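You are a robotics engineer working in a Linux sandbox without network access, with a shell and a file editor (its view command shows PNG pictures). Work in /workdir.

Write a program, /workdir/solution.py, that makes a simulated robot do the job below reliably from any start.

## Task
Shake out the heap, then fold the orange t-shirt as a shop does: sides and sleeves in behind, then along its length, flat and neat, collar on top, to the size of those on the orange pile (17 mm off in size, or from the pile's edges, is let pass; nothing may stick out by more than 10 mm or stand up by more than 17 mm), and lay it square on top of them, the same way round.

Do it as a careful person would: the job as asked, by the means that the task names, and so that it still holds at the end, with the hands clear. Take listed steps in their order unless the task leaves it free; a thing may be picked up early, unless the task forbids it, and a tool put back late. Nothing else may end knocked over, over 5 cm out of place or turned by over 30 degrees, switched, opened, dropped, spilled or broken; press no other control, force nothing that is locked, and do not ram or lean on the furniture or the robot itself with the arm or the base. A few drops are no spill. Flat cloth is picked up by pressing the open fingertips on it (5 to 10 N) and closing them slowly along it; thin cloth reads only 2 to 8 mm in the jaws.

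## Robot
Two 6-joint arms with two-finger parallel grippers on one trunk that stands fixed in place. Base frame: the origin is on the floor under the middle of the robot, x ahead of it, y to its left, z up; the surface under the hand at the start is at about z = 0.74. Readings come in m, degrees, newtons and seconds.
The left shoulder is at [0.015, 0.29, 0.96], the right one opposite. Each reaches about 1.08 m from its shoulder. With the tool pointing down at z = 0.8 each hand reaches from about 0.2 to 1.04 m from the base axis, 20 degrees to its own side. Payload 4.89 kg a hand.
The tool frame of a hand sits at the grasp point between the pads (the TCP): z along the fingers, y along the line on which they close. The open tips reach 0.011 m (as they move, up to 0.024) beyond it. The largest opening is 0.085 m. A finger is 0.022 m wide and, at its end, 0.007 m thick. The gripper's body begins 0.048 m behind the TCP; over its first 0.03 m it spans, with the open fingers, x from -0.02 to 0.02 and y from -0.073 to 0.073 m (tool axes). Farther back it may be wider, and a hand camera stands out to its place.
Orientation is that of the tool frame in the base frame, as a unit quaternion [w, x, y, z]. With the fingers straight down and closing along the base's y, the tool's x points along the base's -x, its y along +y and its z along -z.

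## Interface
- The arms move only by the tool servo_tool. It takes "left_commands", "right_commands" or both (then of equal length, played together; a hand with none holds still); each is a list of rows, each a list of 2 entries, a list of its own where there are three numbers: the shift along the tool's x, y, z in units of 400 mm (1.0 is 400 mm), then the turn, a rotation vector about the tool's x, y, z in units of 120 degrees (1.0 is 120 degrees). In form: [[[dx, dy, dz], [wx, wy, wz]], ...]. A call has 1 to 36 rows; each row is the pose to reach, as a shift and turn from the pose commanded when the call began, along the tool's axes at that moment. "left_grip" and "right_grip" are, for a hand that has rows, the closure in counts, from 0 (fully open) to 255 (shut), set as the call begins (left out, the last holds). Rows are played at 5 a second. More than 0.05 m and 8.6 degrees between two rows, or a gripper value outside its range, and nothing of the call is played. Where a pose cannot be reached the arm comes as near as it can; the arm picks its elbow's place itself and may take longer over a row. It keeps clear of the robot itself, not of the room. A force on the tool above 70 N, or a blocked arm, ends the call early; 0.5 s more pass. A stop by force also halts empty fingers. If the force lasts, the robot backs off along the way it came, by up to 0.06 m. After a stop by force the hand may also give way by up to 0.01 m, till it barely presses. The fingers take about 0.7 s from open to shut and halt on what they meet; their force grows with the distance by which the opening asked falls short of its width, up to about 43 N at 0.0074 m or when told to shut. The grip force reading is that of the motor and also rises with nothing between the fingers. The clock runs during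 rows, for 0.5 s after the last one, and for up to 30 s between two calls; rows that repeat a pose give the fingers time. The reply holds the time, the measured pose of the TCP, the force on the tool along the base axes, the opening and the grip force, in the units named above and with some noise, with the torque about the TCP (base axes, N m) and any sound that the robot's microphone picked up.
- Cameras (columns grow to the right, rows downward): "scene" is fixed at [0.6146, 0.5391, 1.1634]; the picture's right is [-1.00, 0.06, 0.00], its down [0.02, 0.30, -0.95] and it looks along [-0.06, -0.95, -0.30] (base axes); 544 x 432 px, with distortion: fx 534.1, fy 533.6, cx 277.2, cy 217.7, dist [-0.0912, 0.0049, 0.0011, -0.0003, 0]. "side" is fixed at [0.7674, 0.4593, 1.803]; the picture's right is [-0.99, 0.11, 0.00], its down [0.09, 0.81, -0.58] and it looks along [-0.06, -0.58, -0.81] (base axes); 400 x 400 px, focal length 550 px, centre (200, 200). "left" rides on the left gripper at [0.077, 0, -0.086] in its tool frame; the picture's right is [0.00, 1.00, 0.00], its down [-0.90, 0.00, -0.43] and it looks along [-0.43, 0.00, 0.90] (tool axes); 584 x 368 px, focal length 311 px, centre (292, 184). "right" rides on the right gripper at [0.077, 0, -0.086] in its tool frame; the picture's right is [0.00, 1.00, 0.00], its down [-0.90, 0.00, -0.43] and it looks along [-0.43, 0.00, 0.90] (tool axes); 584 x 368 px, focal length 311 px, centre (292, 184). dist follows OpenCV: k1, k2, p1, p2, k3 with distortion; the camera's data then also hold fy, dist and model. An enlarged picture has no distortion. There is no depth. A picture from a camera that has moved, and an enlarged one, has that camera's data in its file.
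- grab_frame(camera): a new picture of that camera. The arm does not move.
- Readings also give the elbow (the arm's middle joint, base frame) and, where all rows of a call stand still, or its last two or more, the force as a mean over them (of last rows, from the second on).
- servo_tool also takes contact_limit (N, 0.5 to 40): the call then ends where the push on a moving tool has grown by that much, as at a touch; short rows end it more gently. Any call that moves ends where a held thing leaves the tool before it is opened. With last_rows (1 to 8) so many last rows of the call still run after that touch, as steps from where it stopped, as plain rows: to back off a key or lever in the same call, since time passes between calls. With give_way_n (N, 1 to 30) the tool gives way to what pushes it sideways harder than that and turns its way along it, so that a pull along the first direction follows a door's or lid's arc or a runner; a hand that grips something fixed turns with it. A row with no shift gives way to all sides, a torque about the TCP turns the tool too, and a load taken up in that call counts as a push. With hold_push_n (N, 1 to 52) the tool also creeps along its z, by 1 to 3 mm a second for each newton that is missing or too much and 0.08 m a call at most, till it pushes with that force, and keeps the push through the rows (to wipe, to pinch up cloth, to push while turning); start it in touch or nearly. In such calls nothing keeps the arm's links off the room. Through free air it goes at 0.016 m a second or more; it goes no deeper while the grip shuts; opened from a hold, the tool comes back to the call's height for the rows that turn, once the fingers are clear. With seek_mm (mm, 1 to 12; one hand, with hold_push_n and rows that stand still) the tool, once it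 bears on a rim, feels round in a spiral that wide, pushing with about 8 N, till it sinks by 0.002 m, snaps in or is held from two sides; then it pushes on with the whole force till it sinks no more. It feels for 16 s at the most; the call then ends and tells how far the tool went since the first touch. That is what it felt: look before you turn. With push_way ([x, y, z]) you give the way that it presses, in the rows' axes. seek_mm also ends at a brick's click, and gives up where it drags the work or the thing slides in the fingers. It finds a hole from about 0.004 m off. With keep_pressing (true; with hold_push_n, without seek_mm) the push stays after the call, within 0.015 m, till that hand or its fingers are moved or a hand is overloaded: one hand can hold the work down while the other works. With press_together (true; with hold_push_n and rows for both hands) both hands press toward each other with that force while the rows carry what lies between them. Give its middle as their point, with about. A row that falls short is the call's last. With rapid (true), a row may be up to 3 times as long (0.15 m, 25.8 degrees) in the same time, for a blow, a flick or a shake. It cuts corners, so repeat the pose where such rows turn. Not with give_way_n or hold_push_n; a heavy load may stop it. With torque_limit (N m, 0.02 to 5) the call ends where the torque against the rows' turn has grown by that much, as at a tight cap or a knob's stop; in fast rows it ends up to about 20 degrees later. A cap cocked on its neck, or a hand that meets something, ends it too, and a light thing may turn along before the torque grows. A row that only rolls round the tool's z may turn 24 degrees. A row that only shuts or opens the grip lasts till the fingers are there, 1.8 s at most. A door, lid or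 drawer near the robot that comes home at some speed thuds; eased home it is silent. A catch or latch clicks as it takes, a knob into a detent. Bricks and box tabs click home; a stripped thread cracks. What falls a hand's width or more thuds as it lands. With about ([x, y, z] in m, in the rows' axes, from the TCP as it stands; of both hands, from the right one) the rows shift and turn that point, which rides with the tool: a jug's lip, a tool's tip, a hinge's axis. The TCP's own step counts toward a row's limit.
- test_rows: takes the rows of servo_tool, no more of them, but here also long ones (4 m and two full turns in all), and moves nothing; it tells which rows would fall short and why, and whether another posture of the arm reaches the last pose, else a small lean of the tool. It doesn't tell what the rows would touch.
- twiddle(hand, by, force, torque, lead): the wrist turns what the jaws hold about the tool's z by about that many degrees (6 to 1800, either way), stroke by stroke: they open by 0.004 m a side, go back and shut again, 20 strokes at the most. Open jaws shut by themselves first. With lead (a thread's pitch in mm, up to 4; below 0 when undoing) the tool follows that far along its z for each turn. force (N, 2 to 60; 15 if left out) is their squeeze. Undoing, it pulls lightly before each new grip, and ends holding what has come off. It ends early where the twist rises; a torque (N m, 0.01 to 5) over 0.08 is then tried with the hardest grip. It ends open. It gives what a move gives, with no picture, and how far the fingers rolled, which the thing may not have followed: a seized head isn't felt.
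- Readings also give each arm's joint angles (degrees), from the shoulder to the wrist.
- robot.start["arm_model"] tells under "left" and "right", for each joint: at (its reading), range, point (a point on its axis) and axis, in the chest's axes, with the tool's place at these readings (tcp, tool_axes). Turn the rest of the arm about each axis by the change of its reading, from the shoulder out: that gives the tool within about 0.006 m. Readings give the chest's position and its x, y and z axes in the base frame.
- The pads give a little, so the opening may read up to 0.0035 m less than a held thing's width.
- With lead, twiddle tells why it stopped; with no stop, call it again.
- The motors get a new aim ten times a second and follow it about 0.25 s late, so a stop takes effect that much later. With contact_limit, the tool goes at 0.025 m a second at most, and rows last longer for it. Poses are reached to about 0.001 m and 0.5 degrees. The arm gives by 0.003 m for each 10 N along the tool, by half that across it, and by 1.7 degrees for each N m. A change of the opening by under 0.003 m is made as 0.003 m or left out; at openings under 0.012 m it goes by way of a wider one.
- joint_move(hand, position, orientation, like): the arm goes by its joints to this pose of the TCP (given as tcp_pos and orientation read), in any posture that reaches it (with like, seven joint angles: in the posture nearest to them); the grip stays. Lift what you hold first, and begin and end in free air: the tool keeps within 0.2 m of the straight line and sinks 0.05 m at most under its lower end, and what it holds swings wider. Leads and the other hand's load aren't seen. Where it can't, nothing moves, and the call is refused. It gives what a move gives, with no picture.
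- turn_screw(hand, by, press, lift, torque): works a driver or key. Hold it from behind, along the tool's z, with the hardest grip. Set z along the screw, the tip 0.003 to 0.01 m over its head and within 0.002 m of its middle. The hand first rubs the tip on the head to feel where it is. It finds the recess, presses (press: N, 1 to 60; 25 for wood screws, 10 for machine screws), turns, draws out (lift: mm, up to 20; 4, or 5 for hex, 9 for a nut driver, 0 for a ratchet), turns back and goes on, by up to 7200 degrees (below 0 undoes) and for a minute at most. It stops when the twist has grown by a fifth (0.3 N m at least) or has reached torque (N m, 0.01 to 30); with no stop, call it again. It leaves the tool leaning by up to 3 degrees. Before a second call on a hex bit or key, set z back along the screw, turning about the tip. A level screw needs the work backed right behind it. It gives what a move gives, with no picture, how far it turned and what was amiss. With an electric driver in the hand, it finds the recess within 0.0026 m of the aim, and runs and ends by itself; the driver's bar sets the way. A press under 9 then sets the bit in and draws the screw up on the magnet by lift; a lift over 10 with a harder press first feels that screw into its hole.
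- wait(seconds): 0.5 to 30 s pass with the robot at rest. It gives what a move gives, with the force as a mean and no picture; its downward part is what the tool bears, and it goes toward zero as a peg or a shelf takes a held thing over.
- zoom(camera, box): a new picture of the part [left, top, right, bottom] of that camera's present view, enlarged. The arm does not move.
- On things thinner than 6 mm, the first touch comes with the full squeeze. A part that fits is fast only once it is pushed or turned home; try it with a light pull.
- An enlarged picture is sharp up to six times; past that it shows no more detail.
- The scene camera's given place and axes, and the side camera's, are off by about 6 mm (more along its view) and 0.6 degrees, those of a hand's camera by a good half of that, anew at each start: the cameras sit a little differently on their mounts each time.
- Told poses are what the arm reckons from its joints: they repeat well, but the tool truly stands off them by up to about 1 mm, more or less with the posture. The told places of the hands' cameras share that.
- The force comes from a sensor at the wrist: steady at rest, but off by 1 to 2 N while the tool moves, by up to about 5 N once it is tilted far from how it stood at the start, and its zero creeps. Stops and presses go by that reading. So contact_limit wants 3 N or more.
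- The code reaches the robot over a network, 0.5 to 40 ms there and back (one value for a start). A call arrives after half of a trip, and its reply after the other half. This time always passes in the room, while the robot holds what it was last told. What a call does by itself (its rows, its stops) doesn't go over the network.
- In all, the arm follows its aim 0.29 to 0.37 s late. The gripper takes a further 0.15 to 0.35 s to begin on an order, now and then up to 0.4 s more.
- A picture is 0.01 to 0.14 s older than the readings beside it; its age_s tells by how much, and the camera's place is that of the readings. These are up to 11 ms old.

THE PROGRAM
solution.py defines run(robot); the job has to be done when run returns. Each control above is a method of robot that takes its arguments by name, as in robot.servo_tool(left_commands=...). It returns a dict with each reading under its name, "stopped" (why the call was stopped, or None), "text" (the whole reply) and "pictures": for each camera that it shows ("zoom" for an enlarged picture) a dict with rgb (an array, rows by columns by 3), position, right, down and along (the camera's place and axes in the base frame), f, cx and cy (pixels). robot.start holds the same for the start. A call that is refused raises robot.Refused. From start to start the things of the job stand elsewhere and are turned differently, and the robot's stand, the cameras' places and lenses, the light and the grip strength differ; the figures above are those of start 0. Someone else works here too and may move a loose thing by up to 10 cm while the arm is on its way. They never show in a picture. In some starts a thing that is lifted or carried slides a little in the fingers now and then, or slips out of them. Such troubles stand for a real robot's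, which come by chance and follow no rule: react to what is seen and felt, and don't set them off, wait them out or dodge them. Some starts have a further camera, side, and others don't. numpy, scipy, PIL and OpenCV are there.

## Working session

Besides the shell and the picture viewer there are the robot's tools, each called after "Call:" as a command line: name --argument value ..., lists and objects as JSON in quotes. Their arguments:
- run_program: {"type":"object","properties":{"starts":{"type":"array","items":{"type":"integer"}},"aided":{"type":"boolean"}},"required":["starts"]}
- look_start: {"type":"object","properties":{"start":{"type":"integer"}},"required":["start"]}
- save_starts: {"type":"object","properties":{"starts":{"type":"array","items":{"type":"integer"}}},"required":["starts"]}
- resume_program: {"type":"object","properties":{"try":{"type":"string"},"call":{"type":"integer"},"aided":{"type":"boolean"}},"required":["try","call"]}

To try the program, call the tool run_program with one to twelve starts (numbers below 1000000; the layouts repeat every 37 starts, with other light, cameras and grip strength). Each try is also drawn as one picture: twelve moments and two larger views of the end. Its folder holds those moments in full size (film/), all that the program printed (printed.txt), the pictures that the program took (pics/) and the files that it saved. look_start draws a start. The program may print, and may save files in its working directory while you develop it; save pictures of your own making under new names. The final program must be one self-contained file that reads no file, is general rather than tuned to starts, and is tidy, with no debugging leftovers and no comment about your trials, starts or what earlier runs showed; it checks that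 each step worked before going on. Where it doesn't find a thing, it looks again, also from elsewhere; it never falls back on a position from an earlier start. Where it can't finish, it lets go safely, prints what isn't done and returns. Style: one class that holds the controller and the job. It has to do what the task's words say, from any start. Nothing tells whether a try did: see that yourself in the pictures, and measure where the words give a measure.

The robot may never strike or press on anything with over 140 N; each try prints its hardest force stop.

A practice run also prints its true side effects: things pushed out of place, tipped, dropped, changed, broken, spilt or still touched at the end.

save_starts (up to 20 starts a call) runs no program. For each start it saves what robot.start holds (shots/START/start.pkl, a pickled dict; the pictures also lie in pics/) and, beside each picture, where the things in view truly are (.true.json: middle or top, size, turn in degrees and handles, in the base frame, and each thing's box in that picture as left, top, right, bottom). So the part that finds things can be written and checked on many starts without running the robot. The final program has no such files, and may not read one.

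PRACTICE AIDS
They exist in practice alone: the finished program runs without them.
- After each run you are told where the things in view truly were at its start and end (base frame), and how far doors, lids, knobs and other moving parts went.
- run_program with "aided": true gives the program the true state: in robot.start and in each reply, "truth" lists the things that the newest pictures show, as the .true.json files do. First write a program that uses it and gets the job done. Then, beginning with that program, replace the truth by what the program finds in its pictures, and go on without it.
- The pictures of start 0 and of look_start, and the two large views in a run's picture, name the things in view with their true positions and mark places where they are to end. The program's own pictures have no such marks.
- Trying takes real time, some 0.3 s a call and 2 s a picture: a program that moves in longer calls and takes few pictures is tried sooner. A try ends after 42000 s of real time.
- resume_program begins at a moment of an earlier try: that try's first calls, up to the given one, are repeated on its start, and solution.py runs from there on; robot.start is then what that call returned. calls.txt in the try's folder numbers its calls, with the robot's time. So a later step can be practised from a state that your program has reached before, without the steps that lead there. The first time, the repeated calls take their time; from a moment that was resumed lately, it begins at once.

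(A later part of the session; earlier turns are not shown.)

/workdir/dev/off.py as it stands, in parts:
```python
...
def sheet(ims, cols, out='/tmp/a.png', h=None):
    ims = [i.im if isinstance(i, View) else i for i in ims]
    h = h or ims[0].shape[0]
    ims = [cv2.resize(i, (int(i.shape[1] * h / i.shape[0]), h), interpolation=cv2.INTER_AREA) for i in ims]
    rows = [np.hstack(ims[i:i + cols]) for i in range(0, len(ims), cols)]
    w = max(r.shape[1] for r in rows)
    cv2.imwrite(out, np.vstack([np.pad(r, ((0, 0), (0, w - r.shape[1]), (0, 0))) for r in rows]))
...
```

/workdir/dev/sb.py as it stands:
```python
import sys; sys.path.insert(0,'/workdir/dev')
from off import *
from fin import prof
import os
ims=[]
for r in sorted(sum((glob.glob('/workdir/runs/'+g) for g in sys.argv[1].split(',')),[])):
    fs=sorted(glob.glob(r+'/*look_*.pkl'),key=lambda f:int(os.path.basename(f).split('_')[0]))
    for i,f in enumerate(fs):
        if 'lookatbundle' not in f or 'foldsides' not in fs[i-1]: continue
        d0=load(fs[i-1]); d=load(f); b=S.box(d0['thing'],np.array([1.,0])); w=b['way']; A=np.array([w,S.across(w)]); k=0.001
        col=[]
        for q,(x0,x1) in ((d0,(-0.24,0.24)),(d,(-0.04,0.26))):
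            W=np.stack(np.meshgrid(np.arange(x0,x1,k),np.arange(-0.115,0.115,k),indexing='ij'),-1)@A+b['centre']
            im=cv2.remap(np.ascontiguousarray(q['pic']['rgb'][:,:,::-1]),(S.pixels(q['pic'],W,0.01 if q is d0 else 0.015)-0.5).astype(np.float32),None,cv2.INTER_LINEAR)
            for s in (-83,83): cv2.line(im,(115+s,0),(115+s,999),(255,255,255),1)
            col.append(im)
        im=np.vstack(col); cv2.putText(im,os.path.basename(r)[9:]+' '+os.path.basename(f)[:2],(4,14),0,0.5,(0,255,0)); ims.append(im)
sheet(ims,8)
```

Call:
run_program --starts '[38,39,42,43,44,46,47,48,49,14,63,91]' --aided true

```text
start 38: the program ran to its end; ended at 271 s after 178 calls; force stops 0; side effects: none; picture: runs/017_start38/film.png
truly, at the start (base frame, m): orange t-shirt middle [0.775, -0.262, 0.772], its own corners (two of the hem, then the upper outer ends) [[0.696, -0.251, 0.741], [0.769, -0.258, 0.741], [0.804, -0.369, 0.741], [0.736, -0.176, 0.741]], the middle of its top edge [0.852, -0.301, 0.745], 21% lying open; folded orange t-shirt middle [0.432, -0.374, 0.771], turned -91.0 degrees; folded orange t-shirt middle [0.442, -0.372, 0.75], turned -94.0 degrees
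truly, at the end (base frame, m): orange t-shirt middle [0.421, -0.377, 0.794], its own corners (two of the hem, then the upper outer ends) [[0.521, -0.345, 0.792], [0.515, -0.398, 0.786], [0.422, -0.402, 0.79], [0.437, -0.363, 0.793]], the middle of its top edge [0.525, -0.392, 0.786], 27% lying open; folded orange t-shirt middle [0.432, -0.374, 0.771], turned -91.0 degrees; folded orange t-shirt middle [0.442, -0.372, 0.75], turned -94.0 degrees; dust cap middle [0.535, 0.66, 0.76], turned -90.0 degrees; focus lens middle [0.6, 0.66, 0.763], turned -90.0 degrees; air nozzle middle [0.665, 0.66, 0.775], turned -90.0 degrees

start 39: the program ran to its end; ended at 244 s after 173 calls; force stops 0; side effects: none; picture: runs/017_start39/film.png
truly, at the start (base frame, m): orange t-shirt middle [0.763, -0.206, 0.772], its own corners (two of the hem, then the upper outer ends) [[0.684, -0.203, 0.741], [0.757, -0.202, 0.741], [0.802, -0.309, 0.741], [0.716, -0.124, 0.741]], the middle of its top edge [0.844, -0.237, 0.745], 21% lying open; folded orange t-shirt middle [0.443, -0.255, 0.771], turned -73.0 degrees; folded orange t-shirt middle [0.452, -0.244, 0.75], turned -75.0 degrees
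truly, at the end (base frame, m): orange t-shirt middle [0.433, -0.259, 0.795], its own corners (two of the hem, then the upper outer ends) [[0.52, -0.218, 0.79], [0.51, -0.247, 0.796], [0.454, -0.285, 0.791], [0.429, -0.23, 0.793]], the middle of its top edge [0.529, -0.216, 0.788], 25% lying open; folded orange t-shirt middle [0.443, -0.255, 0.771], turned -73.0 degrees; folded orange t-shirt middle [0.452, -0.244, 0.75], turned -75.0 degrees

start 42: the program ran to its end; ended at 263 s after 194 calls; force stops 0; side effects: none; picture: runs/017_start42/film.png
truly, at the start (base frame, m): orange t-shirt middle [0.657, -0.122, 0.772], its own corners (two of the hem, then the upper outer ends) [[0.578, -0.123, 0.741], [0.651, -0.118, 0.741], [0.703, -0.222, 0.741], [0.605, -0.043, 0.741]], the middle of its top edge [0.74, -0.147, 0.745], 20% lying open; folded orange t-shirt middle [0.424, -0.426, 0.771], turned -99.0 degrees; folded orange t-shirt middle [0.433, -0.43, 0.75], turned -101.0 degrees
truly, at the end (base frame, m): orange t-shirt middle [0.417, -0.43, 0.795], its own corners (two of the hem, then the upper outer ends) [[0.514, -0.42, 0.787], [0.498, -0.477, 0.786], [0.431, -0.444, 0.79], [0.445, -0.44, 0.801]], the middle of its top edge [0.522, -0.445, 0.783], 26% lying open; folded orange t-shirt middle [0.424, -0.426, 0.771], turned -99.0 degrees; folded orange t-shirt middle [0.433, -0.43, 0.75], turned -101.0 degrees

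start 43: the program ran to its end; ended at 384 s after 232 calls; force stops 0; side effects: none; picture: runs/017_start43/film.png
truly, at the start (base frame, m): orange t-shirt middle [0.819, -0.127, 0.772], its own corners (two of the hem, then the upper outer ends) [[0.748, -0.161, 0.741], [0.812, -0.126, 0.741], [0.902, -0.199, 0.741], [0.739, -0.077, 0.741]], the middle of its top edge [0.905, -0.116, 0.745], 21% lying open; folded orange t-shirt middle [0.54, -0.359, 0.771], turned -122.0 degrees; folded orange t-shirt middle [0.549, -0.356, 0.75], turned -125.0 degrees
truly, at the end (base frame, m): orange t-shirt middle [0.623, 0.044, 0.744], its own corners (two of the hem, then the upper outer ends) [[0.515, 0.298, 0.742], [0.81, 0.22, 0.753], [0.799, -0.119, 0.744], [0.374, 0.006, 0.747]], the middle of its top edge [0.588, -0.139, 0.742], 93% lying open; folded orange t-shirt middle [0.54, -0.359, 0.771], turned -122.0 degrees; folded orange t-shirt middle [0.549, -0.356, 0.75], turned -125.0 degrees
Not done: the shirt does not come to lie flat.

start 44: the program ran to its end; ended at 251 s after 177 calls; force stops 0; side effects: none; picture: runs/017_start44/film.png
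truly, at the start (base frame, m): orange t-shirt middle [0.721, -0.31, 0.772], its own corners (two of the hem, then the upper outer ends) [[0.642, -0.3, 0.741], [0.715, -0.305, 0.741], [0.751, -0.416, 0.741], [0.681, -0.224, 0.741]], the middle of its top edge [0.799, -0.348, 0.745], 21% lying open; folded orange t-shirt middle [0.426, -0.54, 0.771], turned -103.0 degrees; folded orange t-shirt middle [0.435, -0.54, 0.75], turned -106.0 degrees
truly, at the end (base frame, m): orange t-shirt middle [0.412, -0.537, 0.795], its own corners (two of the hem, then the upper outer ends) [[0.514, -0.555, 0.791], [0.502, -0.582, 0.787], [0.415, -0.566, 0.791], [0.429, -0.537, 0.804]], the middle of its top edge [0.512, -0.557, 0.797], 23% lying open; folded orange t-shirt middle [0.426, -0.54, 0.771], turned -103.0 degrees; folded orange t-shirt middle [0.435, -0.54, 0.75], turned -106.0 degrees

start 46: the program ran to its end; ended at 249 s after 177 calls; force stops 0; side effects: none; picture: runs/017_start46/film.png
truly, at the start (base frame, m): orange t-shirt middle [0.798, -0.26, 0.772], its own corners (two of the hem, then the upper outer ends) [[0.721, -0.245, 0.741], [0.793, -0.255, 0.741], [0.821, -0.368, 0.741], [0.765, -0.172, 0.741]], the middle of its top edge [0.874, -0.303, 0.745], 20% lying open; folded orange t-shirt middle [0.52, -0.455, 0.771], turned -67.0 degrees; folded orange t-shirt middle [0.527, -0.447, 0.75], turned -70.0 degrees
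truly, at the end (base frame, m): orange t-shirt middle [0.516, -0.459, 0.795], its own corners (two of the hem, then the upper outer ends) [[0.592, -0.415, 0.792], [0.603, -0.443, 0.789], [0.536, -0.499, 0.791], [0.531, -0.434, 0.791]], the middle of its top edge [0.607, -0.42, 0.784], 26% lying open; folded orange t-shirt middle [0.52, -0.455, 0.771], turned -67.0 degrees; folded orange t-shirt middle [0.527, -0.447, 0.75], turned -70.0 degrees

start 47: the program ran to its end; ended at 253 s after 179 calls; force stops 0; side effects: none; picture: runs/017_start47/film.png
truly, at the start (base frame, m): orange t-shirt middle [0.824, -0.184, 0.772], its own corners (two of the hem, then the upper outer ends) [[0.746, -0.196, 0.741], [0.817, -0.181, 0.741], [0.883, -0.278, 0.741], [0.762, -0.113, 0.741]], the middle of its top edge [0.91, -0.199, 0.745], 21% lying open; folded orange t-shirt middle [0.597, -0.39, 0.771], turned -65.0 degrees; folded orange t-shirt middle [0.604, -0.384, 0.75], turned -68.0 degrees
truly, at the end (base frame, m): orange t-shirt middle [0.587, -0.391, 0.794], its own corners (two of the hem, then the upper outer ends) [[0.658, -0.322, 0.788], [0.678, -0.362, 0.789], [0.615, -0.435, 0.792], [0.606, -0.364, 0.786]], the middle of its top edge [0.682, -0.356, 0.787], 26% lying open; folded orange t-shirt middle [0.597, -0.39, 0.771], turned -65.0 degrees; folded orange t-shirt middle [0.604, -0.384, 0.75], turned -68.0 degrees

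start 48: the program ran to its end; ended at 223 s after 146 calls; force stops 0; side effects: none; picture: runs/017_start48/film.png
truly, at the start (base frame, m): orange t-shirt middle [0.761, -0.115, 0.772], its own corners (two of the hem, then the upper outer ends) [[0.683, -0.129, 0.741], [0.754, -0.112, 0.741], [0.822, -0.207, 0.741], [0.697, -0.046, 0.741]], the middle of its top edge [0.847, -0.127, 0.745], 21% lying open; folded orange t-shirt middle [0.494, -0.4, 0.771], turned -80.0 degrees; folded orange t-shirt middle [0.505, -0.388, 0.75], turned -83.0 degrees
truly, at the end (base frame, m): orange t-shirt middle [0.66, 0.044, 0.753], its own corners (two of the hem, then the upper outer ends) [[0.764, 0.078, 0.748], [0.76, 0.033, 0.747], [0.707, 0.04, 0.754], [0.681, 0.085, 0.75]], the middle of its top edge [0.758, 0.067, 0.752], 27% lying open; folded orange t-shirt middle [0.494, -0.4, 0.771], turned -80.0 degrees; folded orange t-shirt middle [0.505, -0.388, 0.75], turned -83.0 degrees
Not done: DEV: second pass.

start 49: the program ran to its end; ended at 163 s after 110 calls; force stops 0; side effects: none; picture: runs/017_start49/film.png
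truly, at the start (base frame, m): orange t-shirt middle [0.79, -0.285, 0.772], its own corners (two of the hem, then the upper outer ends) [[0.719, -0.32, 0.741], [0.783, -0.284, 0.741], [0.874, -0.356, 0.741], [0.709, -0.236, 0.741]], the middle of its top edge [0.876, -0.273, 0.745], 21% lying open; folded orange t-shirt middle [0.439, -0.498, 0.771], turned -106.0 degrees; folded orange t-shirt middle [0.449, -0.498, 0.75], turned -108.0 degrees
truly, at the end (base frame, m): orange t-shirt middle [0.705, 0.026, 0.755], its own corners (two of the hem, then the upper outer ends) [[0.799, 0.035, 0.757], [0.795, 0.013, 0.752], [0.707, -0.042, 0.76], [0.706, 0.047, 0.757]], the middle of its top edge [0.774, 0.032, 0.768], 23% lying open; folded orange t-shirt middle [0.439, -0.498, 0.771], turned -106.0 degrees; folded orange t-shirt middle [0.449, -0.498, 0.75], turned -108.0 degrees
Not done: DEV: second pass.

start 14: the program ran to its end; ended at 230 s after 155 calls; force stops 0; side effects: none; picture: runs/017_start14/film.png
truly, at the start (base frame, m): orange t-shirt middle [0.717, -0.149, 0.772], its own corners (two of the hem, then the upper outer ends) [[0.641, -0.126, 0.741], [0.712, -0.143, 0.741], [0.729, -0.259, 0.741], [0.692, -0.058, 0.741]], the middle of its top edge [0.788, -0.199, 0.745], 20% lying open; folded orange t-shirt middle [0.506, -0.435, 0.771], turned -99.0 degrees; folded orange t-shirt middle [0.515, -0.438, 0.75], turned -102.0 degrees
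truly, at the end (base frame, m): orange t-shirt middle [0.665, 0.041, 0.754], its own corners (two of the hem, then the upper outer ends) [[0.757, 0.061, 0.756], [0.75, 0.02, 0.748], [0.7, 0.009, 0.753], [0.701, 0.074, 0.75]], the middle of its top edge [0.768, 0.05, 0.746], 26% lying open; folded orange t-shirt middle [0.503, -0.435, 0.771], turned -99.0 degrees; folded orange t-shirt middle [0.513, -0.438, 0.75], turned -102.0 degrees
Not done: DEV: second pass.

start 63: the program ran to its end; ended at 252 s after 171 calls; force stops 0; side effects: none; picture: runs/017_start63/film.png
truly, at the start (base frame, m): orange t-shirt middle [0.719, -0.416, 0.772], its own corners (two of the hem, then the upper outer ends) [[0.64, -0.425, 0.741], [0.712, -0.413, 0.741], [0.774, -0.512, 0.741], [0.659, -0.343, 0.741]], the middle of its top edge [0.804, -0.434, 0.745], 20% lying open; folded orange t-shirt middle [0.473, -0.559, 0.771], turned -57.0 degrees; folded orange t-shirt middle [0.478, -0.554, 0.75], turned -60.0 degrees
truly, at the end (base frame, m): orange t-shirt middle [0.465, -0.559, 0.794], its own corners (two of the hem, then the upper outer ends) [[0.535, -0.485, 0.783], [0.552, -0.553, 0.797], [0.481, -0.603, 0.795], [0.474, -0.55, 0.787]], the middle of its top edge [0.554, -0.504, 0.783], 26% lying open; lens parts board middle [0.55, 0.545, 0.751], turned -90.0 degrees; folded orange t-shirt middle [0.473, -0.559, 0.771], turned -57.0 degrees; folded orange t-shirt middle [0.478, -0.554, 0.75], turned -60.0 degrees

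start 91: the program ran to its end; ended at 253 s after 176 calls; force stops 0; side effects: none; picture: runs/017_start91/film.png
truly, at the start (base frame, m): orange t-shirt middle [0.822, -0.318, 0.772], its own corners (two of the hem, then the upper outer ends) [[0.744, -0.333, 0.741], [0.815, -0.315, 0.741], [0.884, -0.409, 0.741], [0.757, -0.249, 0.741]], the middle of its top edge [0.908, -0.329, 0.745], 20% lying open; folded orange t-shirt middle [0.475, -0.385, 0.771], turned -107.0 degrees; folded orange t-shirt middle [0.484, -0.383, 0.75], turned -109.0 degrees
truly, at the end (base frame, m): orange t-shirt middle [0.465, -0.38, 0.796], its own corners (two of the hem, then the upper outer ends) [[0.555, -0.408, 0.787], [0.543, -0.427, 0.794], [0.448, -0.417, 0.792], [0.471, -0.359, 0.791]], the middle of its top edge [0.563, -0.405, 0.786], 24% lying open; folded orange t-shirt middle [0.475, -0.385, 0.771], turned -107.0 degrees; folded orange t-shirt middle [0.484, -0.383, 0.75], turned -109.0 degrees
```

```bash
cd /workdir; for r in runs/017_*; do echo == $r; grep -E '^= (side_edge|look_at_bundle|move_bundle|lies_square|pat_flat|shake_out|fetch|hang_by_hem|pinch F|fold_sides|lies_flat T|sticks_out)|NOT|FORCED' $r/log.txt | cut -c1-26 | sed 's/^= //; s/{.*/ok/; s/\[\[.*/ok/' | tr '\n' ';'; echo; done; python3 dev/ends4.py '017_*'; cp /tmp/a.png /tmp/a1.png; python3 dev/sb.py '017_*'; python3 dev/sq.py '017_*'
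```

```text
== runs/017_start14
shake_out True;hang_by_hem True;lies_flat True;side_edge ok;side_edge ok;fold_sides ok;look_at_bundle ok;move_bundle True;lies_square False;move_bundle True;
== runs/017_start38
shake_out True;hang_by_hem True;lies_flat True;side_edge ok;side_edge ok;fold_sides ok;look_at_bundle ok;move_bundle True;sticks_out 0.0023;lies_square True;pat_flat True;sticks_out 0.0024;lies_square True;
== runs/017_start39
shake_out True;hang_by_hem True;lies_flat True;side_edge ok;side_edge ok;fold_sides ok;look_at_bundle ok;move_bundle True;sticks_out 0.0022;lies_square True;pat_flat True;sticks_out 0.0015;lies_square True;
== runs/017_start42
shake_out True;hang_by_hem True;lies_flat True;side_edge ok;side_edge ok;fold_sides ok;look_at_bundle ok;move_bundle True;sticks_out 0.009;lies_square True;pat_flat True;sticks_out 0.0088;lies_square True;
== runs/017_start43
shake_out True;shake_out True;hang_by_hem True;hang_by_hem True;shake_out True;hang_by_hem True;hang_by_hem True;hang_by_hem True;hang_by_hem True;hang_by_hem True;shake_out True;hang_by_hem True;
== runs/017_start44
shake_out True;hang_by_hem True;lies_flat True;side_edge ok;side_edge ok;fold_sides ok;look_at_bundle ok;move_bundle True;sticks_out 0.0014;lies_square True;pat_flat True;sticks_out 0.0023;lies_square True;
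== runs/017_start46
shake_out True;hang_by_hem True;lies_flat True;side_edge ok;side_edge ok;fold_sides ok;look_at_bundle ok;move_bundle True;sticks_out 0.0035;lies_square True;pat_flat True;sticks_out 0.0025;lies_square True;
== runs/017_start47
shake_out True;hang_by_hem True;lies_flat True;side_edge ok;side_edge ok;fold_sides ok;look_at_bundle ok;move_bundle True;sticks_out 0.0044;lies_square True;pat_flat True;sticks_out 0.0062;lies_square True;
== runs/017_start48
shake_out True;hang_by_hem True;lies_flat True;side_edge ok;side_edge ok;fold_sides ok;look_at_bundle ok;move_bundle True;sticks_out 0.0041;lies_square False;move_bundle True;
== runs/017_start49
shake_out True;hang_by_hem True;lies_flat True;side_edge ok;side_edge ok;fold_sides ok;look_at_bundle None;
== runs/017_start63
shake_out True;hang_by_hem True;lies_flat True;side_edge ok;side_edge ok;fold_sides ok;look_at_bundle ok;move_bundle True;sticks_out 0.0034;lies_square True;pat_flat True;sticks_out 0.003;lies_square True;
== runs/017_start91
shake_out True;hang_by_hem True;lies_flat True;side_edge ok;side_edge ok;fold_sides ok;look_at_bundle ok;move_bundle True;sticks_out 0.0022;lies_square True;pat_flat True;sticks_out 0.0027;lies_square True;
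017_start14 w [168 186 191 199 197] | -114 102  -111 91 box 222 200 turn -4.5 jut 2 top [38]
017_start38 w [165 177 187 195 198] | -117 104  -105 93 box 220 198 turn -1.8 jut 1 top [33]
017_start39 w [163 169 176 182 186] | -111 108  -95 92 box 219 187 turn -1.5 jut 2 top [35]
017_start42 w [166 169 179 187 194] | -110 114  -104 90 box 222 196 turn -3.6 jut 4 top [34]
017_start44 w [162 166 169 171 174] | -115 103  -85 90 box 219 175 turn 0.8 jut 2 top [38]
017_start46 w [162 174 180 178 184] | -108 111  -94 92 box 220 185 turn -1.2 jut 3 top [34]
017_start47 w [163 174 183 193 199] | -114 109  -96 103 box 224 199 turn -0.4 jut 1 top [32]
017_start48 w [169 178 189 197 205] | -107 104  -102 103 box 211 205 turn 1.2 jut 4 top [37]
017_start63 w [169 172 185 191 198] | -107 111  -98 101 box 218 198 turn -0.1 jut 3 top [33]
017_start91 w [166 167 171 175 177] | -112 104  -83 94 box 218 177 turn 2.1 jut 3 top [37]
017_start14 20_ bundle -1 -12 body -14 jut 2
     26_look_finish False fold [ 1. -5.] off 22 jut 2 dl 0 dw 16 emblem 1.06
017_start38 20_ bundle -11 -11 body -11 jut 2
     26_look_finish True fold [ 3. -6.] off 14 jut 1 dl -7 dw 15 emblem 1.08
     30_look_finish True fold [ 3. -5.] off 13 jut 1 dl -2 dw 15 emblem 1.06
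017_start39 20_ bundle 3 -21 body -21 jut 2
     26_look_finish True fold [ 1. -4.] off 3 jut 2 dl -8 dw -0 emblem 0.98
     30_look_finish True fold [ 2. -3.] off 5 jut 2 dl -3 dw 2 emblem 0.98
017_start42 20_ bundle -3 -23 body -23 jut 2
     26_look_finish True fold [ 2. -4.] off 13 jut 4 dl -2 dw 12 emblem 1.09
     30_look_finish True fold [ 3. -3.] off 13 jut 4 dl -0 dw 12 emblem 1.02
017_start44 20_ bundle -14 -21 body -21 jut 2
     26_look_finish True fold [ -3. -10.] off 0 jut 1 dl -6 dw -11 emblem 1.03
     30_look_finish True fold [-3. -8.] off 3 jut 2 dl -2 dw -9 emblem 0.98
017_start46 20_ bundle 12 -20 body -21 jut 1
     26_look_finish True fold [-1. -5.] off 2 jut 4 dl -6 dw -2 emblem 0.99
     30_look_finish True fold [ 2. -5.] off 5 jut 3 dl -1 dw 0 emblem 0.97
017_start47 20_ bundle -7 -17 body -17 jut 2
     26_look_finish True fold [3. 6.] off 9 jut 1 dl -3 dw 14 emblem 0.95
     30_look_finish True fold [2. 7.] off 10 jut 1 dl 2 dw 14 emblem 0.99
017_start48 20_ bundle -16 -20 body -21 jut 1
     26_look_finish False fold [-1. -3.] off 11 jut 4 dl -10 dw 21 emblem 1.13
017_start49 20_ bundle -13 -8 body -20 jut 12
017_start63 20_ bundle -3 -0 body -4 jut 1
     26_look_finish True fold [ 1. -1.] off 8 jut 3 dl -8 dw 14 emblem 0.92
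     30_look_finish True fold [4. 1.] off 8 jut 3 dl -4 dw 13 emblem 0.92
017_start91 20_ bundle -2 -20 body -23 jut 3
     26_look_finish True fold [-1. -1.] off -1 jut 2 dl -5 dw -10 emblem 1.02
     30_look_finish True fold [2. 1.] off -1 jut 3 dl -4 dw -7 emblem 1.02
```

View /tmp/a1.png

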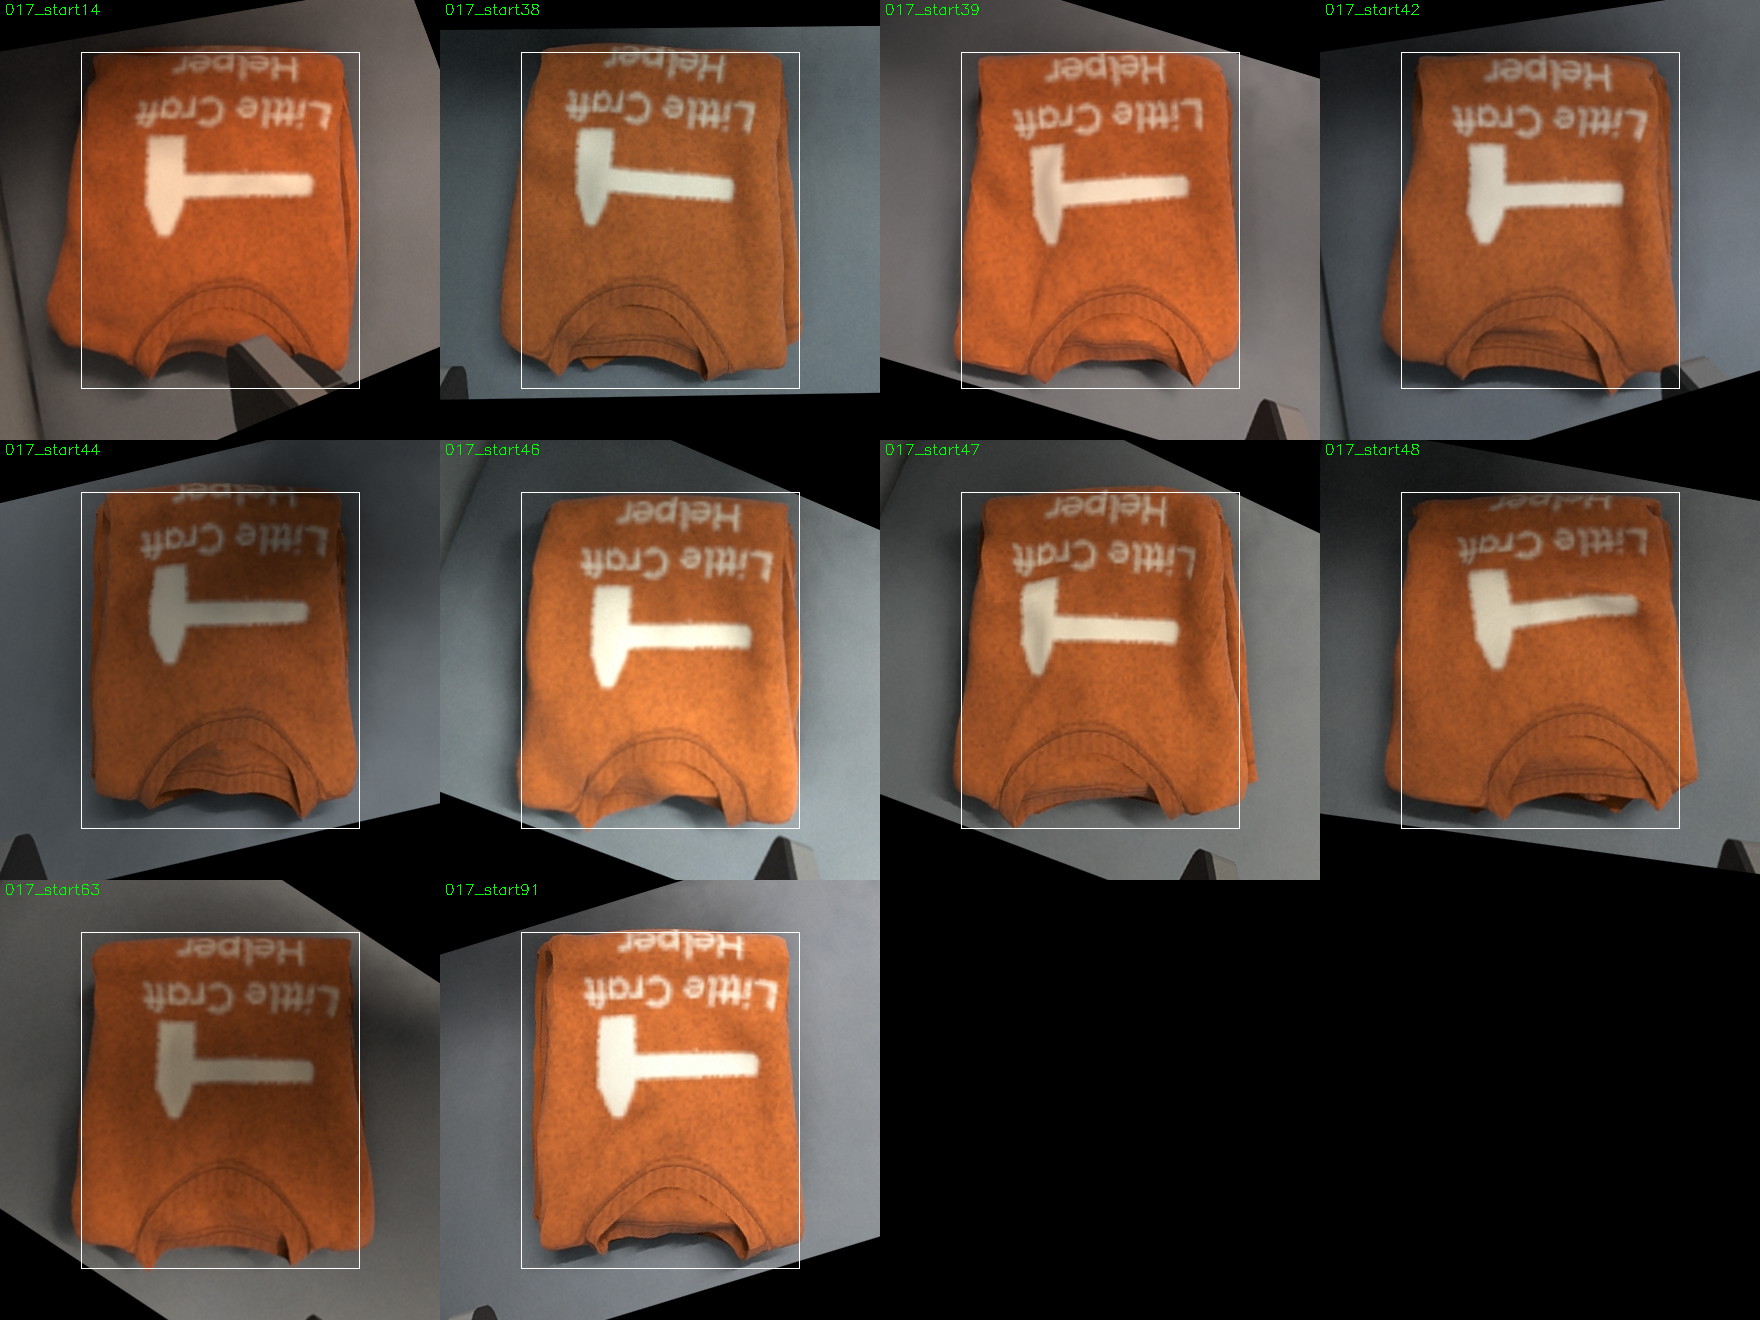

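View /tmp/a.png

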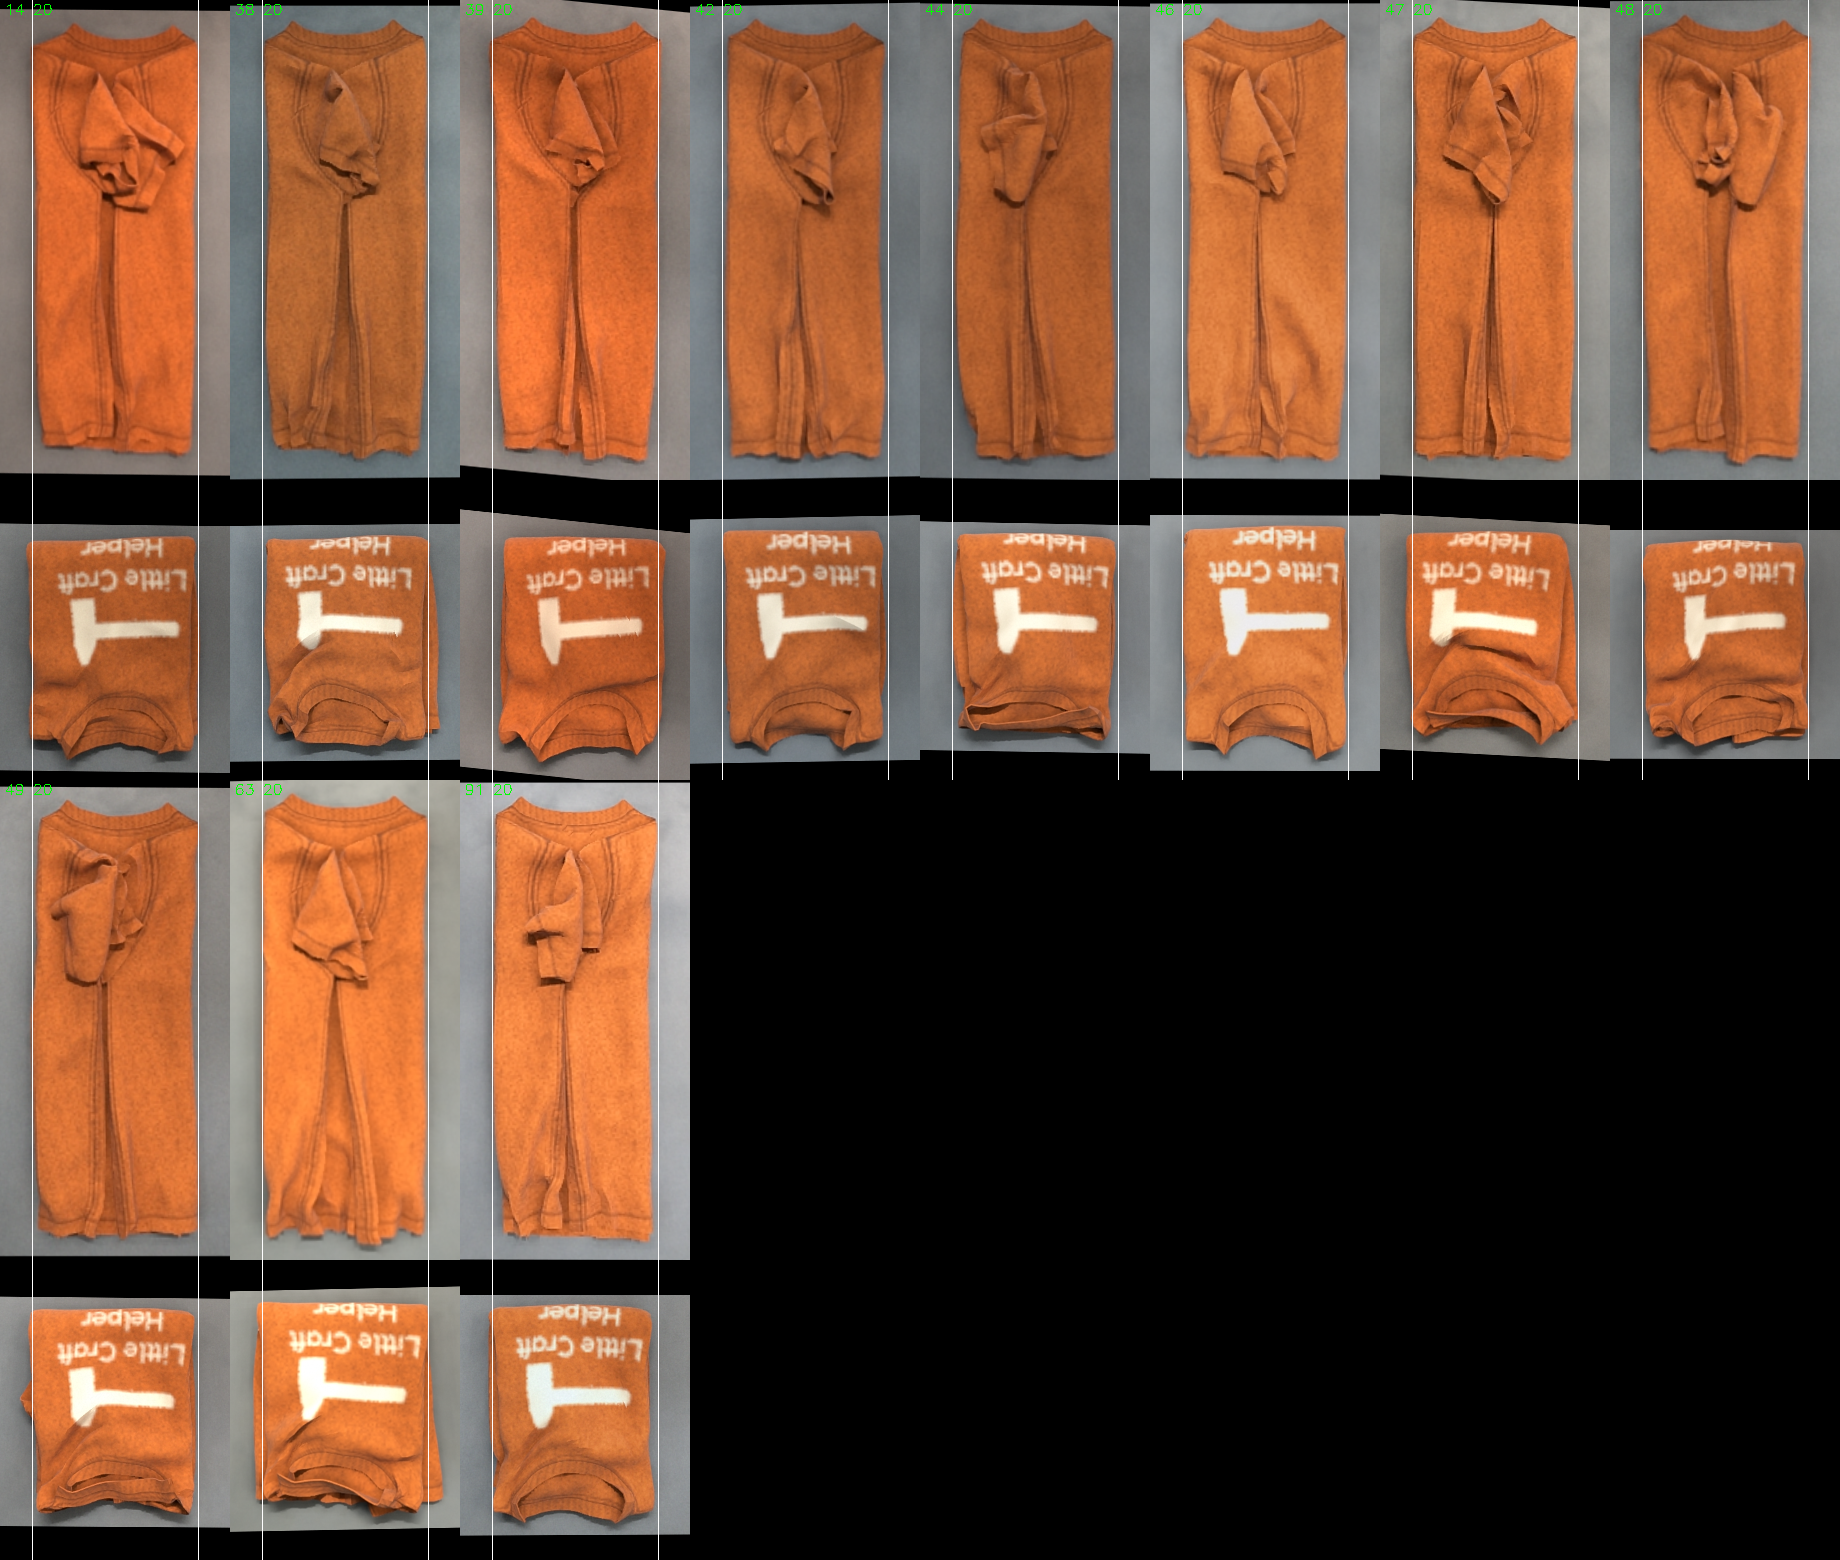

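```bash
cd /workdir; python3 - <<'E'
import cv2,glob,numpy as np,sys
sys.path.insert(0,'dev')
from off import sheet
ims=[]
for r in sorted(glob.glob('runs/017_*')):
    f=sorted(glob.glob(r+'/*_scene.png'))
    if len(f)<2: continue
    im=cv2.imread(f[0]); b,g,rr=cv2.split(im.astype(int)); m=((rr-b)>0.3*(rr+g+b+20)).astype(np.uint8); m=cv2.morphologyEx(m,cv2.MORPH_OPEN,np.ones((3,3)))
    ys,xs=np.nonzero(m); y0=ys.min(); x0=int(np.median(xs[ys<y0+30]))
    c=cv2.getRectSubPix(im,(180,220),(x0,y0+60)); c=cv2.resize(c,None,fx=2,fy=2,interpolation=cv2.INTER_CUBIC); cv2.putText(c,r[9:],(4,14),0,0.5,(0,255,0)); ims.append(c)
sheet(ims,5,'/tmp/a1.png')
E
cat dev/seq.py; python3 dev/seq.py 017_start43 0; grep -E '^= (find_hem|lies_flat|hang|shake)' runs/017_start43/log.txt | cut -c1-220; python3 dev/hc.py '017_*' | cut -c1-200
```

```text
import sys; sys.path.insert(0,'/workdir/dev')
from off import *
import os,re
r='/workdir/runs/'+sys.argv[1]; first=int(sys.argv[2]) if len(sys.argv)>2 else 0; size=int(sys.argv[3]) if len(sys.argv)>3 else 300
files=sorted(glob.glob(r+'/*.pkl'),key=lambda f:int(os.path.basename(f).split('_')[0]))
ims=[];v=None;last=None
for f in files:
    n=int(os.path.basename(f).split('_')[0])
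    if n<first: continue
    if 'look_' in f:
        d=load(f); t=d['thing']
        if t is None: continue
        c=(t['outline'].min(0)+t['outline'].max(0))/2; h=0.3
        v=View(d['pic'],c,h,2*h/size,t['height']).text(os.path.basename(f)[:-4].replace('look_',''))
        hem=S.find_hem(t['outline'])
        if hem: v.line(hem['ends'],(255,0,255)); v.text('%.3f'%hem['misfit'],1)
        for q in tr(d):
            v.dot(q['neck'],(0,0,255)); v.text(q['lies_open'],2) if 0 else None
        ims.append(v)
    elif 'hover' in f and v is not None:
        v.dot(load(f)['place'],(0,255,0))
sheet([i.im[:size,:size] for i in ims],6)
= shake_out True
= find_hem None
= shake_out True
= find_hem {'ends': [[0.3522, -0.1405], [0.5644, 0.1116]], 'middle': [0.4583, -0.0144], 'up': [-0.765, 0.644], 'misfit': 0.1108}
= lies_flat False
= hang_by_hem True
= find_hem {'ends': [[0.8025, 0.1997], [0.4798, 0.1367]], 'middle': [0.6411, 0.1682], 'up': [0.1916, -0.9815], 'misfit': 0.1021}
= lies_flat False
= hang_by_hem True
= find_hem {'ends': [[0.8226, 0.1892], [0.5604, 0.2836]], 'middle': [0.6915, 0.2364], 'up': [-0.3388, -0.9409], 'misfit': 0.0933}
= shake_out True
= find_hem {'ends': [[0.6949, -0.126], [0.7005, 0.1846]], 'middle': [0.6977, 0.0293], 'up': [-0.9998, 0.0181], 'misfit': 0.0207}
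= lies_flat False
= hang_by_hem True
= find_hem {'ends': [[0.7313, 0.2645], [0.4278, 0.2645]], 'middle': [0.5795, 0.2645], 'up': [-0.0001, -1.0], 'misfit': 0.02}
= lies_flat False
= hang_by_hem True
= find_hem {'ends': [[0.8032, -0.1075], [0.8071, 0.2011]], 'middle': [0.8051, 0.0468], 'up': [-0.9999, 0.0125], 'misfit': 0.0187}
= lies_flat False
= hang_by_hem True
= find_hem {'ends': [[0.8147, -0.1037], [0.8027, 0.1992]], 'middle': [0.8087, 0.0477], 'up': [-0.9992, -0.0397], 'misfit': 0.0321}
= lies_flat False
= hang_by_hem True
= find_hem {'ends': [[0.8041, -0.0993], [0.8133, 0.1964]], 'middle': [0.8087, 0.0486], 'up': [-0.9995, 0.031], 'misfit': 0.0298}
= lies_flat False
= hang_by_hem True
= find_hem {'ends': [[0.8083, -0.1048], [0.8033, 0.2067]], 'middle': [0.8058, 0.0509], 'up': [-0.9999, -0.0161], 'misfit': 0.0398}
= lies_flat False
= shake_out True
= find_hem {'ends': [[0.4057, -0.2592], [0.6546, 0.1347]], 'middle': [0.5301, -0.0623], 'up': [-0.8454, 0.5342], 'misfit': 0.1132}
= lies_flat False
= hang_by_hem True
start14 pile way -9 [ 0.5  -0.43]
   strip   hem [  7 -20] at [219 203] cuffs [-28  56] at [ -86 -101] neck [-200    9] 
   bundle  hem [16 -8] at [217 204] cuffs [-35  47] at [125 116] neck [221   7] 
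   laid    hem [  9 -50] at [80 88] cuffs [-44  43] at [36 35] neck [99  3] [ -84  -95 -101 -110 -114 -113 -108 -100] [80 87 90 88 86 86 84 83]
   end     hem [  9 -50] at [80 88] cuffs [-44  43] at [36 35] neck [99  3] [ -84  -95 -101 -110 -114 -113 -108 -100] [80 87 90 88 86 86 84 83]
start38 pile way -2 [ 0.43 -0.37]
   strip   hem [ 20 -31] at [217 203] cuffs [-21  27] at [-91 -90] neck [-205    2] 
   bundle  hem [ 29 -10] at [216 208] cuffs [-21  22] at [113 115] neck [220  -5] 
   laid    hem [ 30 -22] at [89 85] cuffs [-29   8] at [-7  8] neck [ 93 -16] [ -81  -92 -100 -104 -106 -106 -104  -97] [77 83 88 90 92 93 91 83]
   end     hem [ 31 -22] at [90 85] cuffs [-29  10] at [-7  6] neck [ 95 -16] [ -81  -92  -99 -104 -105 -105 -103  -96] [79 82 88 91 93 93 92 83]
start39 pile way 17 [ 0.44 -0.25]
   strip   hem [ 21 -20] at [212 192] cuffs [-20  45] at [-100  -88] neck [-208   12] 
   bundle  hem [19 -3] at [215 196] cuffs [-25  37] at [112 107] neck [225  17] 
   laid    hem [  8 -15] at [83 63] cuffs [-33  26] at [ 2 -3] neck [89 11] [-81 -82 -90 -92 -94 -95 -95 -92] [79 85 87 89 90 89 88 84]
   end     hem [ 12 -13] at [84 66] cuffs [-33  27] at [ 2 -6] neck [94 11] [-81 -82 -90 -92 -95 -96 -97 -97] [79 85 87 90 90 90 89 86]
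start42 pile way -9 [ 0.42 -0.42]
   strip   hem [ 17 -17] at [201 208] cuffs [-22  14] at [-94 -99] neck [-207   -1] 
   bundle  hem [ 11 -15] at [199 196] cuffs [-9 11] at [119 120] neck [218   4] 
   laid    hem [ 15 -38] at [85 79] cuffs [-16 -12] at [ 8 23] neck [96 -3] [ -84  -84  -95 -102 -105 -105 -104  -95] [75 84 85 86 89 89 90 90]
   end     hem [ 19 -40] at [89 82] cuffs [-18 -12] at [11 24] neck [101  -4] [ -84  -85  -94 -101 -104 -105 -104  -97] [76 84 85 85 88 89 90 90]
start44 pile way -13 [ 0.42 -0.54]
   strip   hem [ 15 -17] at [207 204] cuffs [-31   0] at [-100 -100] neck [-208   -3] 
   bundle  hem [  2 -17] at [209 207] cuffs [-20   9] at [ 97 120] neck [193  -6] 
   laid    hem [  2 -24] at [91 83] cuffs [-27   2] at [-2  4] neck [88  1] [-81 -84 -86 -86 -85 -85 -86 -83] [79 82 83 85 87 87 86 84]
   end     hem [  4 -25] at [91 85] cuffs [-29   3] at [-3  4] neck [90  1] [-81 -84 -86 -86 -85 -86 -86 -83] [79 82 83 85 88 88 88 86]
start46 pile way 23 [ 0.52 -0.45]
   strip   hem [ 12 -15] at [207 202] cuffs [-42  27] at [-79 -99] neck [-209    4] 
   bundle  hem [12 -9] at [199 193] cuffs [-52  25] at [100 105] neck [219   6] 
   laid    hem [  3 -21] at [74 72] cuffs [-50  10] at [-3 17] neck [86 -5] [-77 -87 -89 -88 -94 -94 -95 -94] [81 86 89 87 87 87 87 87]
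   end     hem [  5 -25] at [82 81] cuffs [-50  12] at [-3 18] neck [94 -5] [-76 -88 -91 -92 -96 -97 -97 -96] [80 85 89 87 87 87 87 86]
start47 pile way 25 [ 0.6  -0.39]
   strip   hem [  4 -24] at [201 202] cuffs [-45  23] at [ -95 -103] neck [-212   -4] 
   bundle  hem [  9 -10] at [201 203] cuffs [-54  11] at [107 118] neck [185  -8] 
   laid    hem [ 34 -10] at [81 83] cuffs [-49  19] at [-4 17] neck [89 -5] [-79 -83 -87 -94 -97 -97 -96 -84] [ 78  88  95  98 100 102 102  94]
   end     hem [35 -9] at [82 84] cuffs [-49  19] at [-4 17] neck [90 -6] [-78 -83 -87 -94 -96 -97 -96 -89] [ 79  88  95  99 101 102 101  93]
start48 pile way 10 [ 0.49 -0.4 ]
   strip   hem [  5 -18] at [216 196] cuffs [ 3 47] at [ -96 -119] neck [-211   12] 
   bundle  hem [ 7 -6] at [222 202] cuffs [ 1 56] at [114 103] neck [212  13] 
   laid    hem [ 32 -17] at [91 84] cuffs [-2 35] at [28  6] neck [84 24] [ -84  -91  -97  -98 -101 -102 -101  -92] [ 79  86  93  99 102 103 102  88]
   end     hem [ 32 -17] at [91 84] cuffs [-2 35] at [28  6] neck [84 24] [ -84  -91  -97  -98 -101 -102 -101  -92] [ 79  86  93  99 102 103 102  88]
start63 pile way 32 [ 0.47 -0.56]
   strip   hem [ 22 -44] at [209 204] cuffs [-45   6] at [-85 -89] neck [-212   -3] 
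   bundle  hem [ 27 -46] at [211 197] cuffs [-48   6] at [ 75 100] neck [174 -10] 
   laid    hem [ 32 -38] at [86 64] cuffs [-40   6] at [-19   7] neck [90  4] [-83 -85 -93 -94 -99 -99 -97 -91] [ 84  86  93  99 100 100 100  98]
   end     hem [ 29 -38] at [91 69] cuffs [-42   7] at [-17   5] neck [97  2] [-83 -84 -91 -93 -97 -97 -97 -94] [ 84  86  94  98 101 101 101 100]
start91 pile way -16 [ 0.47 -0.38]
   strip   hem [  4 -38] at [212 198] cuffs [-36  21] at [-97 -82] neck [-207   -5] 
   bundle  hem [ -5 -39] at [197 185] cuffs [-41  22] at [85 97] neck [211  -8] 
   laid    hem [ -6 -25] at [81 72] cuffs [-39  19] at [-15 -10] neck [87 -2] [-81 -84 -86 -86 -86 -86 -86 -86] [81 82 83 86 87 87 88 88]
   end     hem [ -2 -24] at [85 79] cuffs [-41  21] at [-15  -9] neck [92  3] [-81 -84 -86 -86 -86 -86 -86 -83] [81 82 85 88 89 90 91 90]Traceback (most recent call last):
  File "<stdin>", line 10, in <module>
cv2.error: OpenCV(4.12.0) :-1: error: (-5:Bad argument) in function 'getRectSubPix'
> Overload resolution failed:
>  - Can't parse 'center'. Sequence item with index 1 has a wrong type
>  - Can't parse 'center'. Sequence item with index 1 has a wrong type
```

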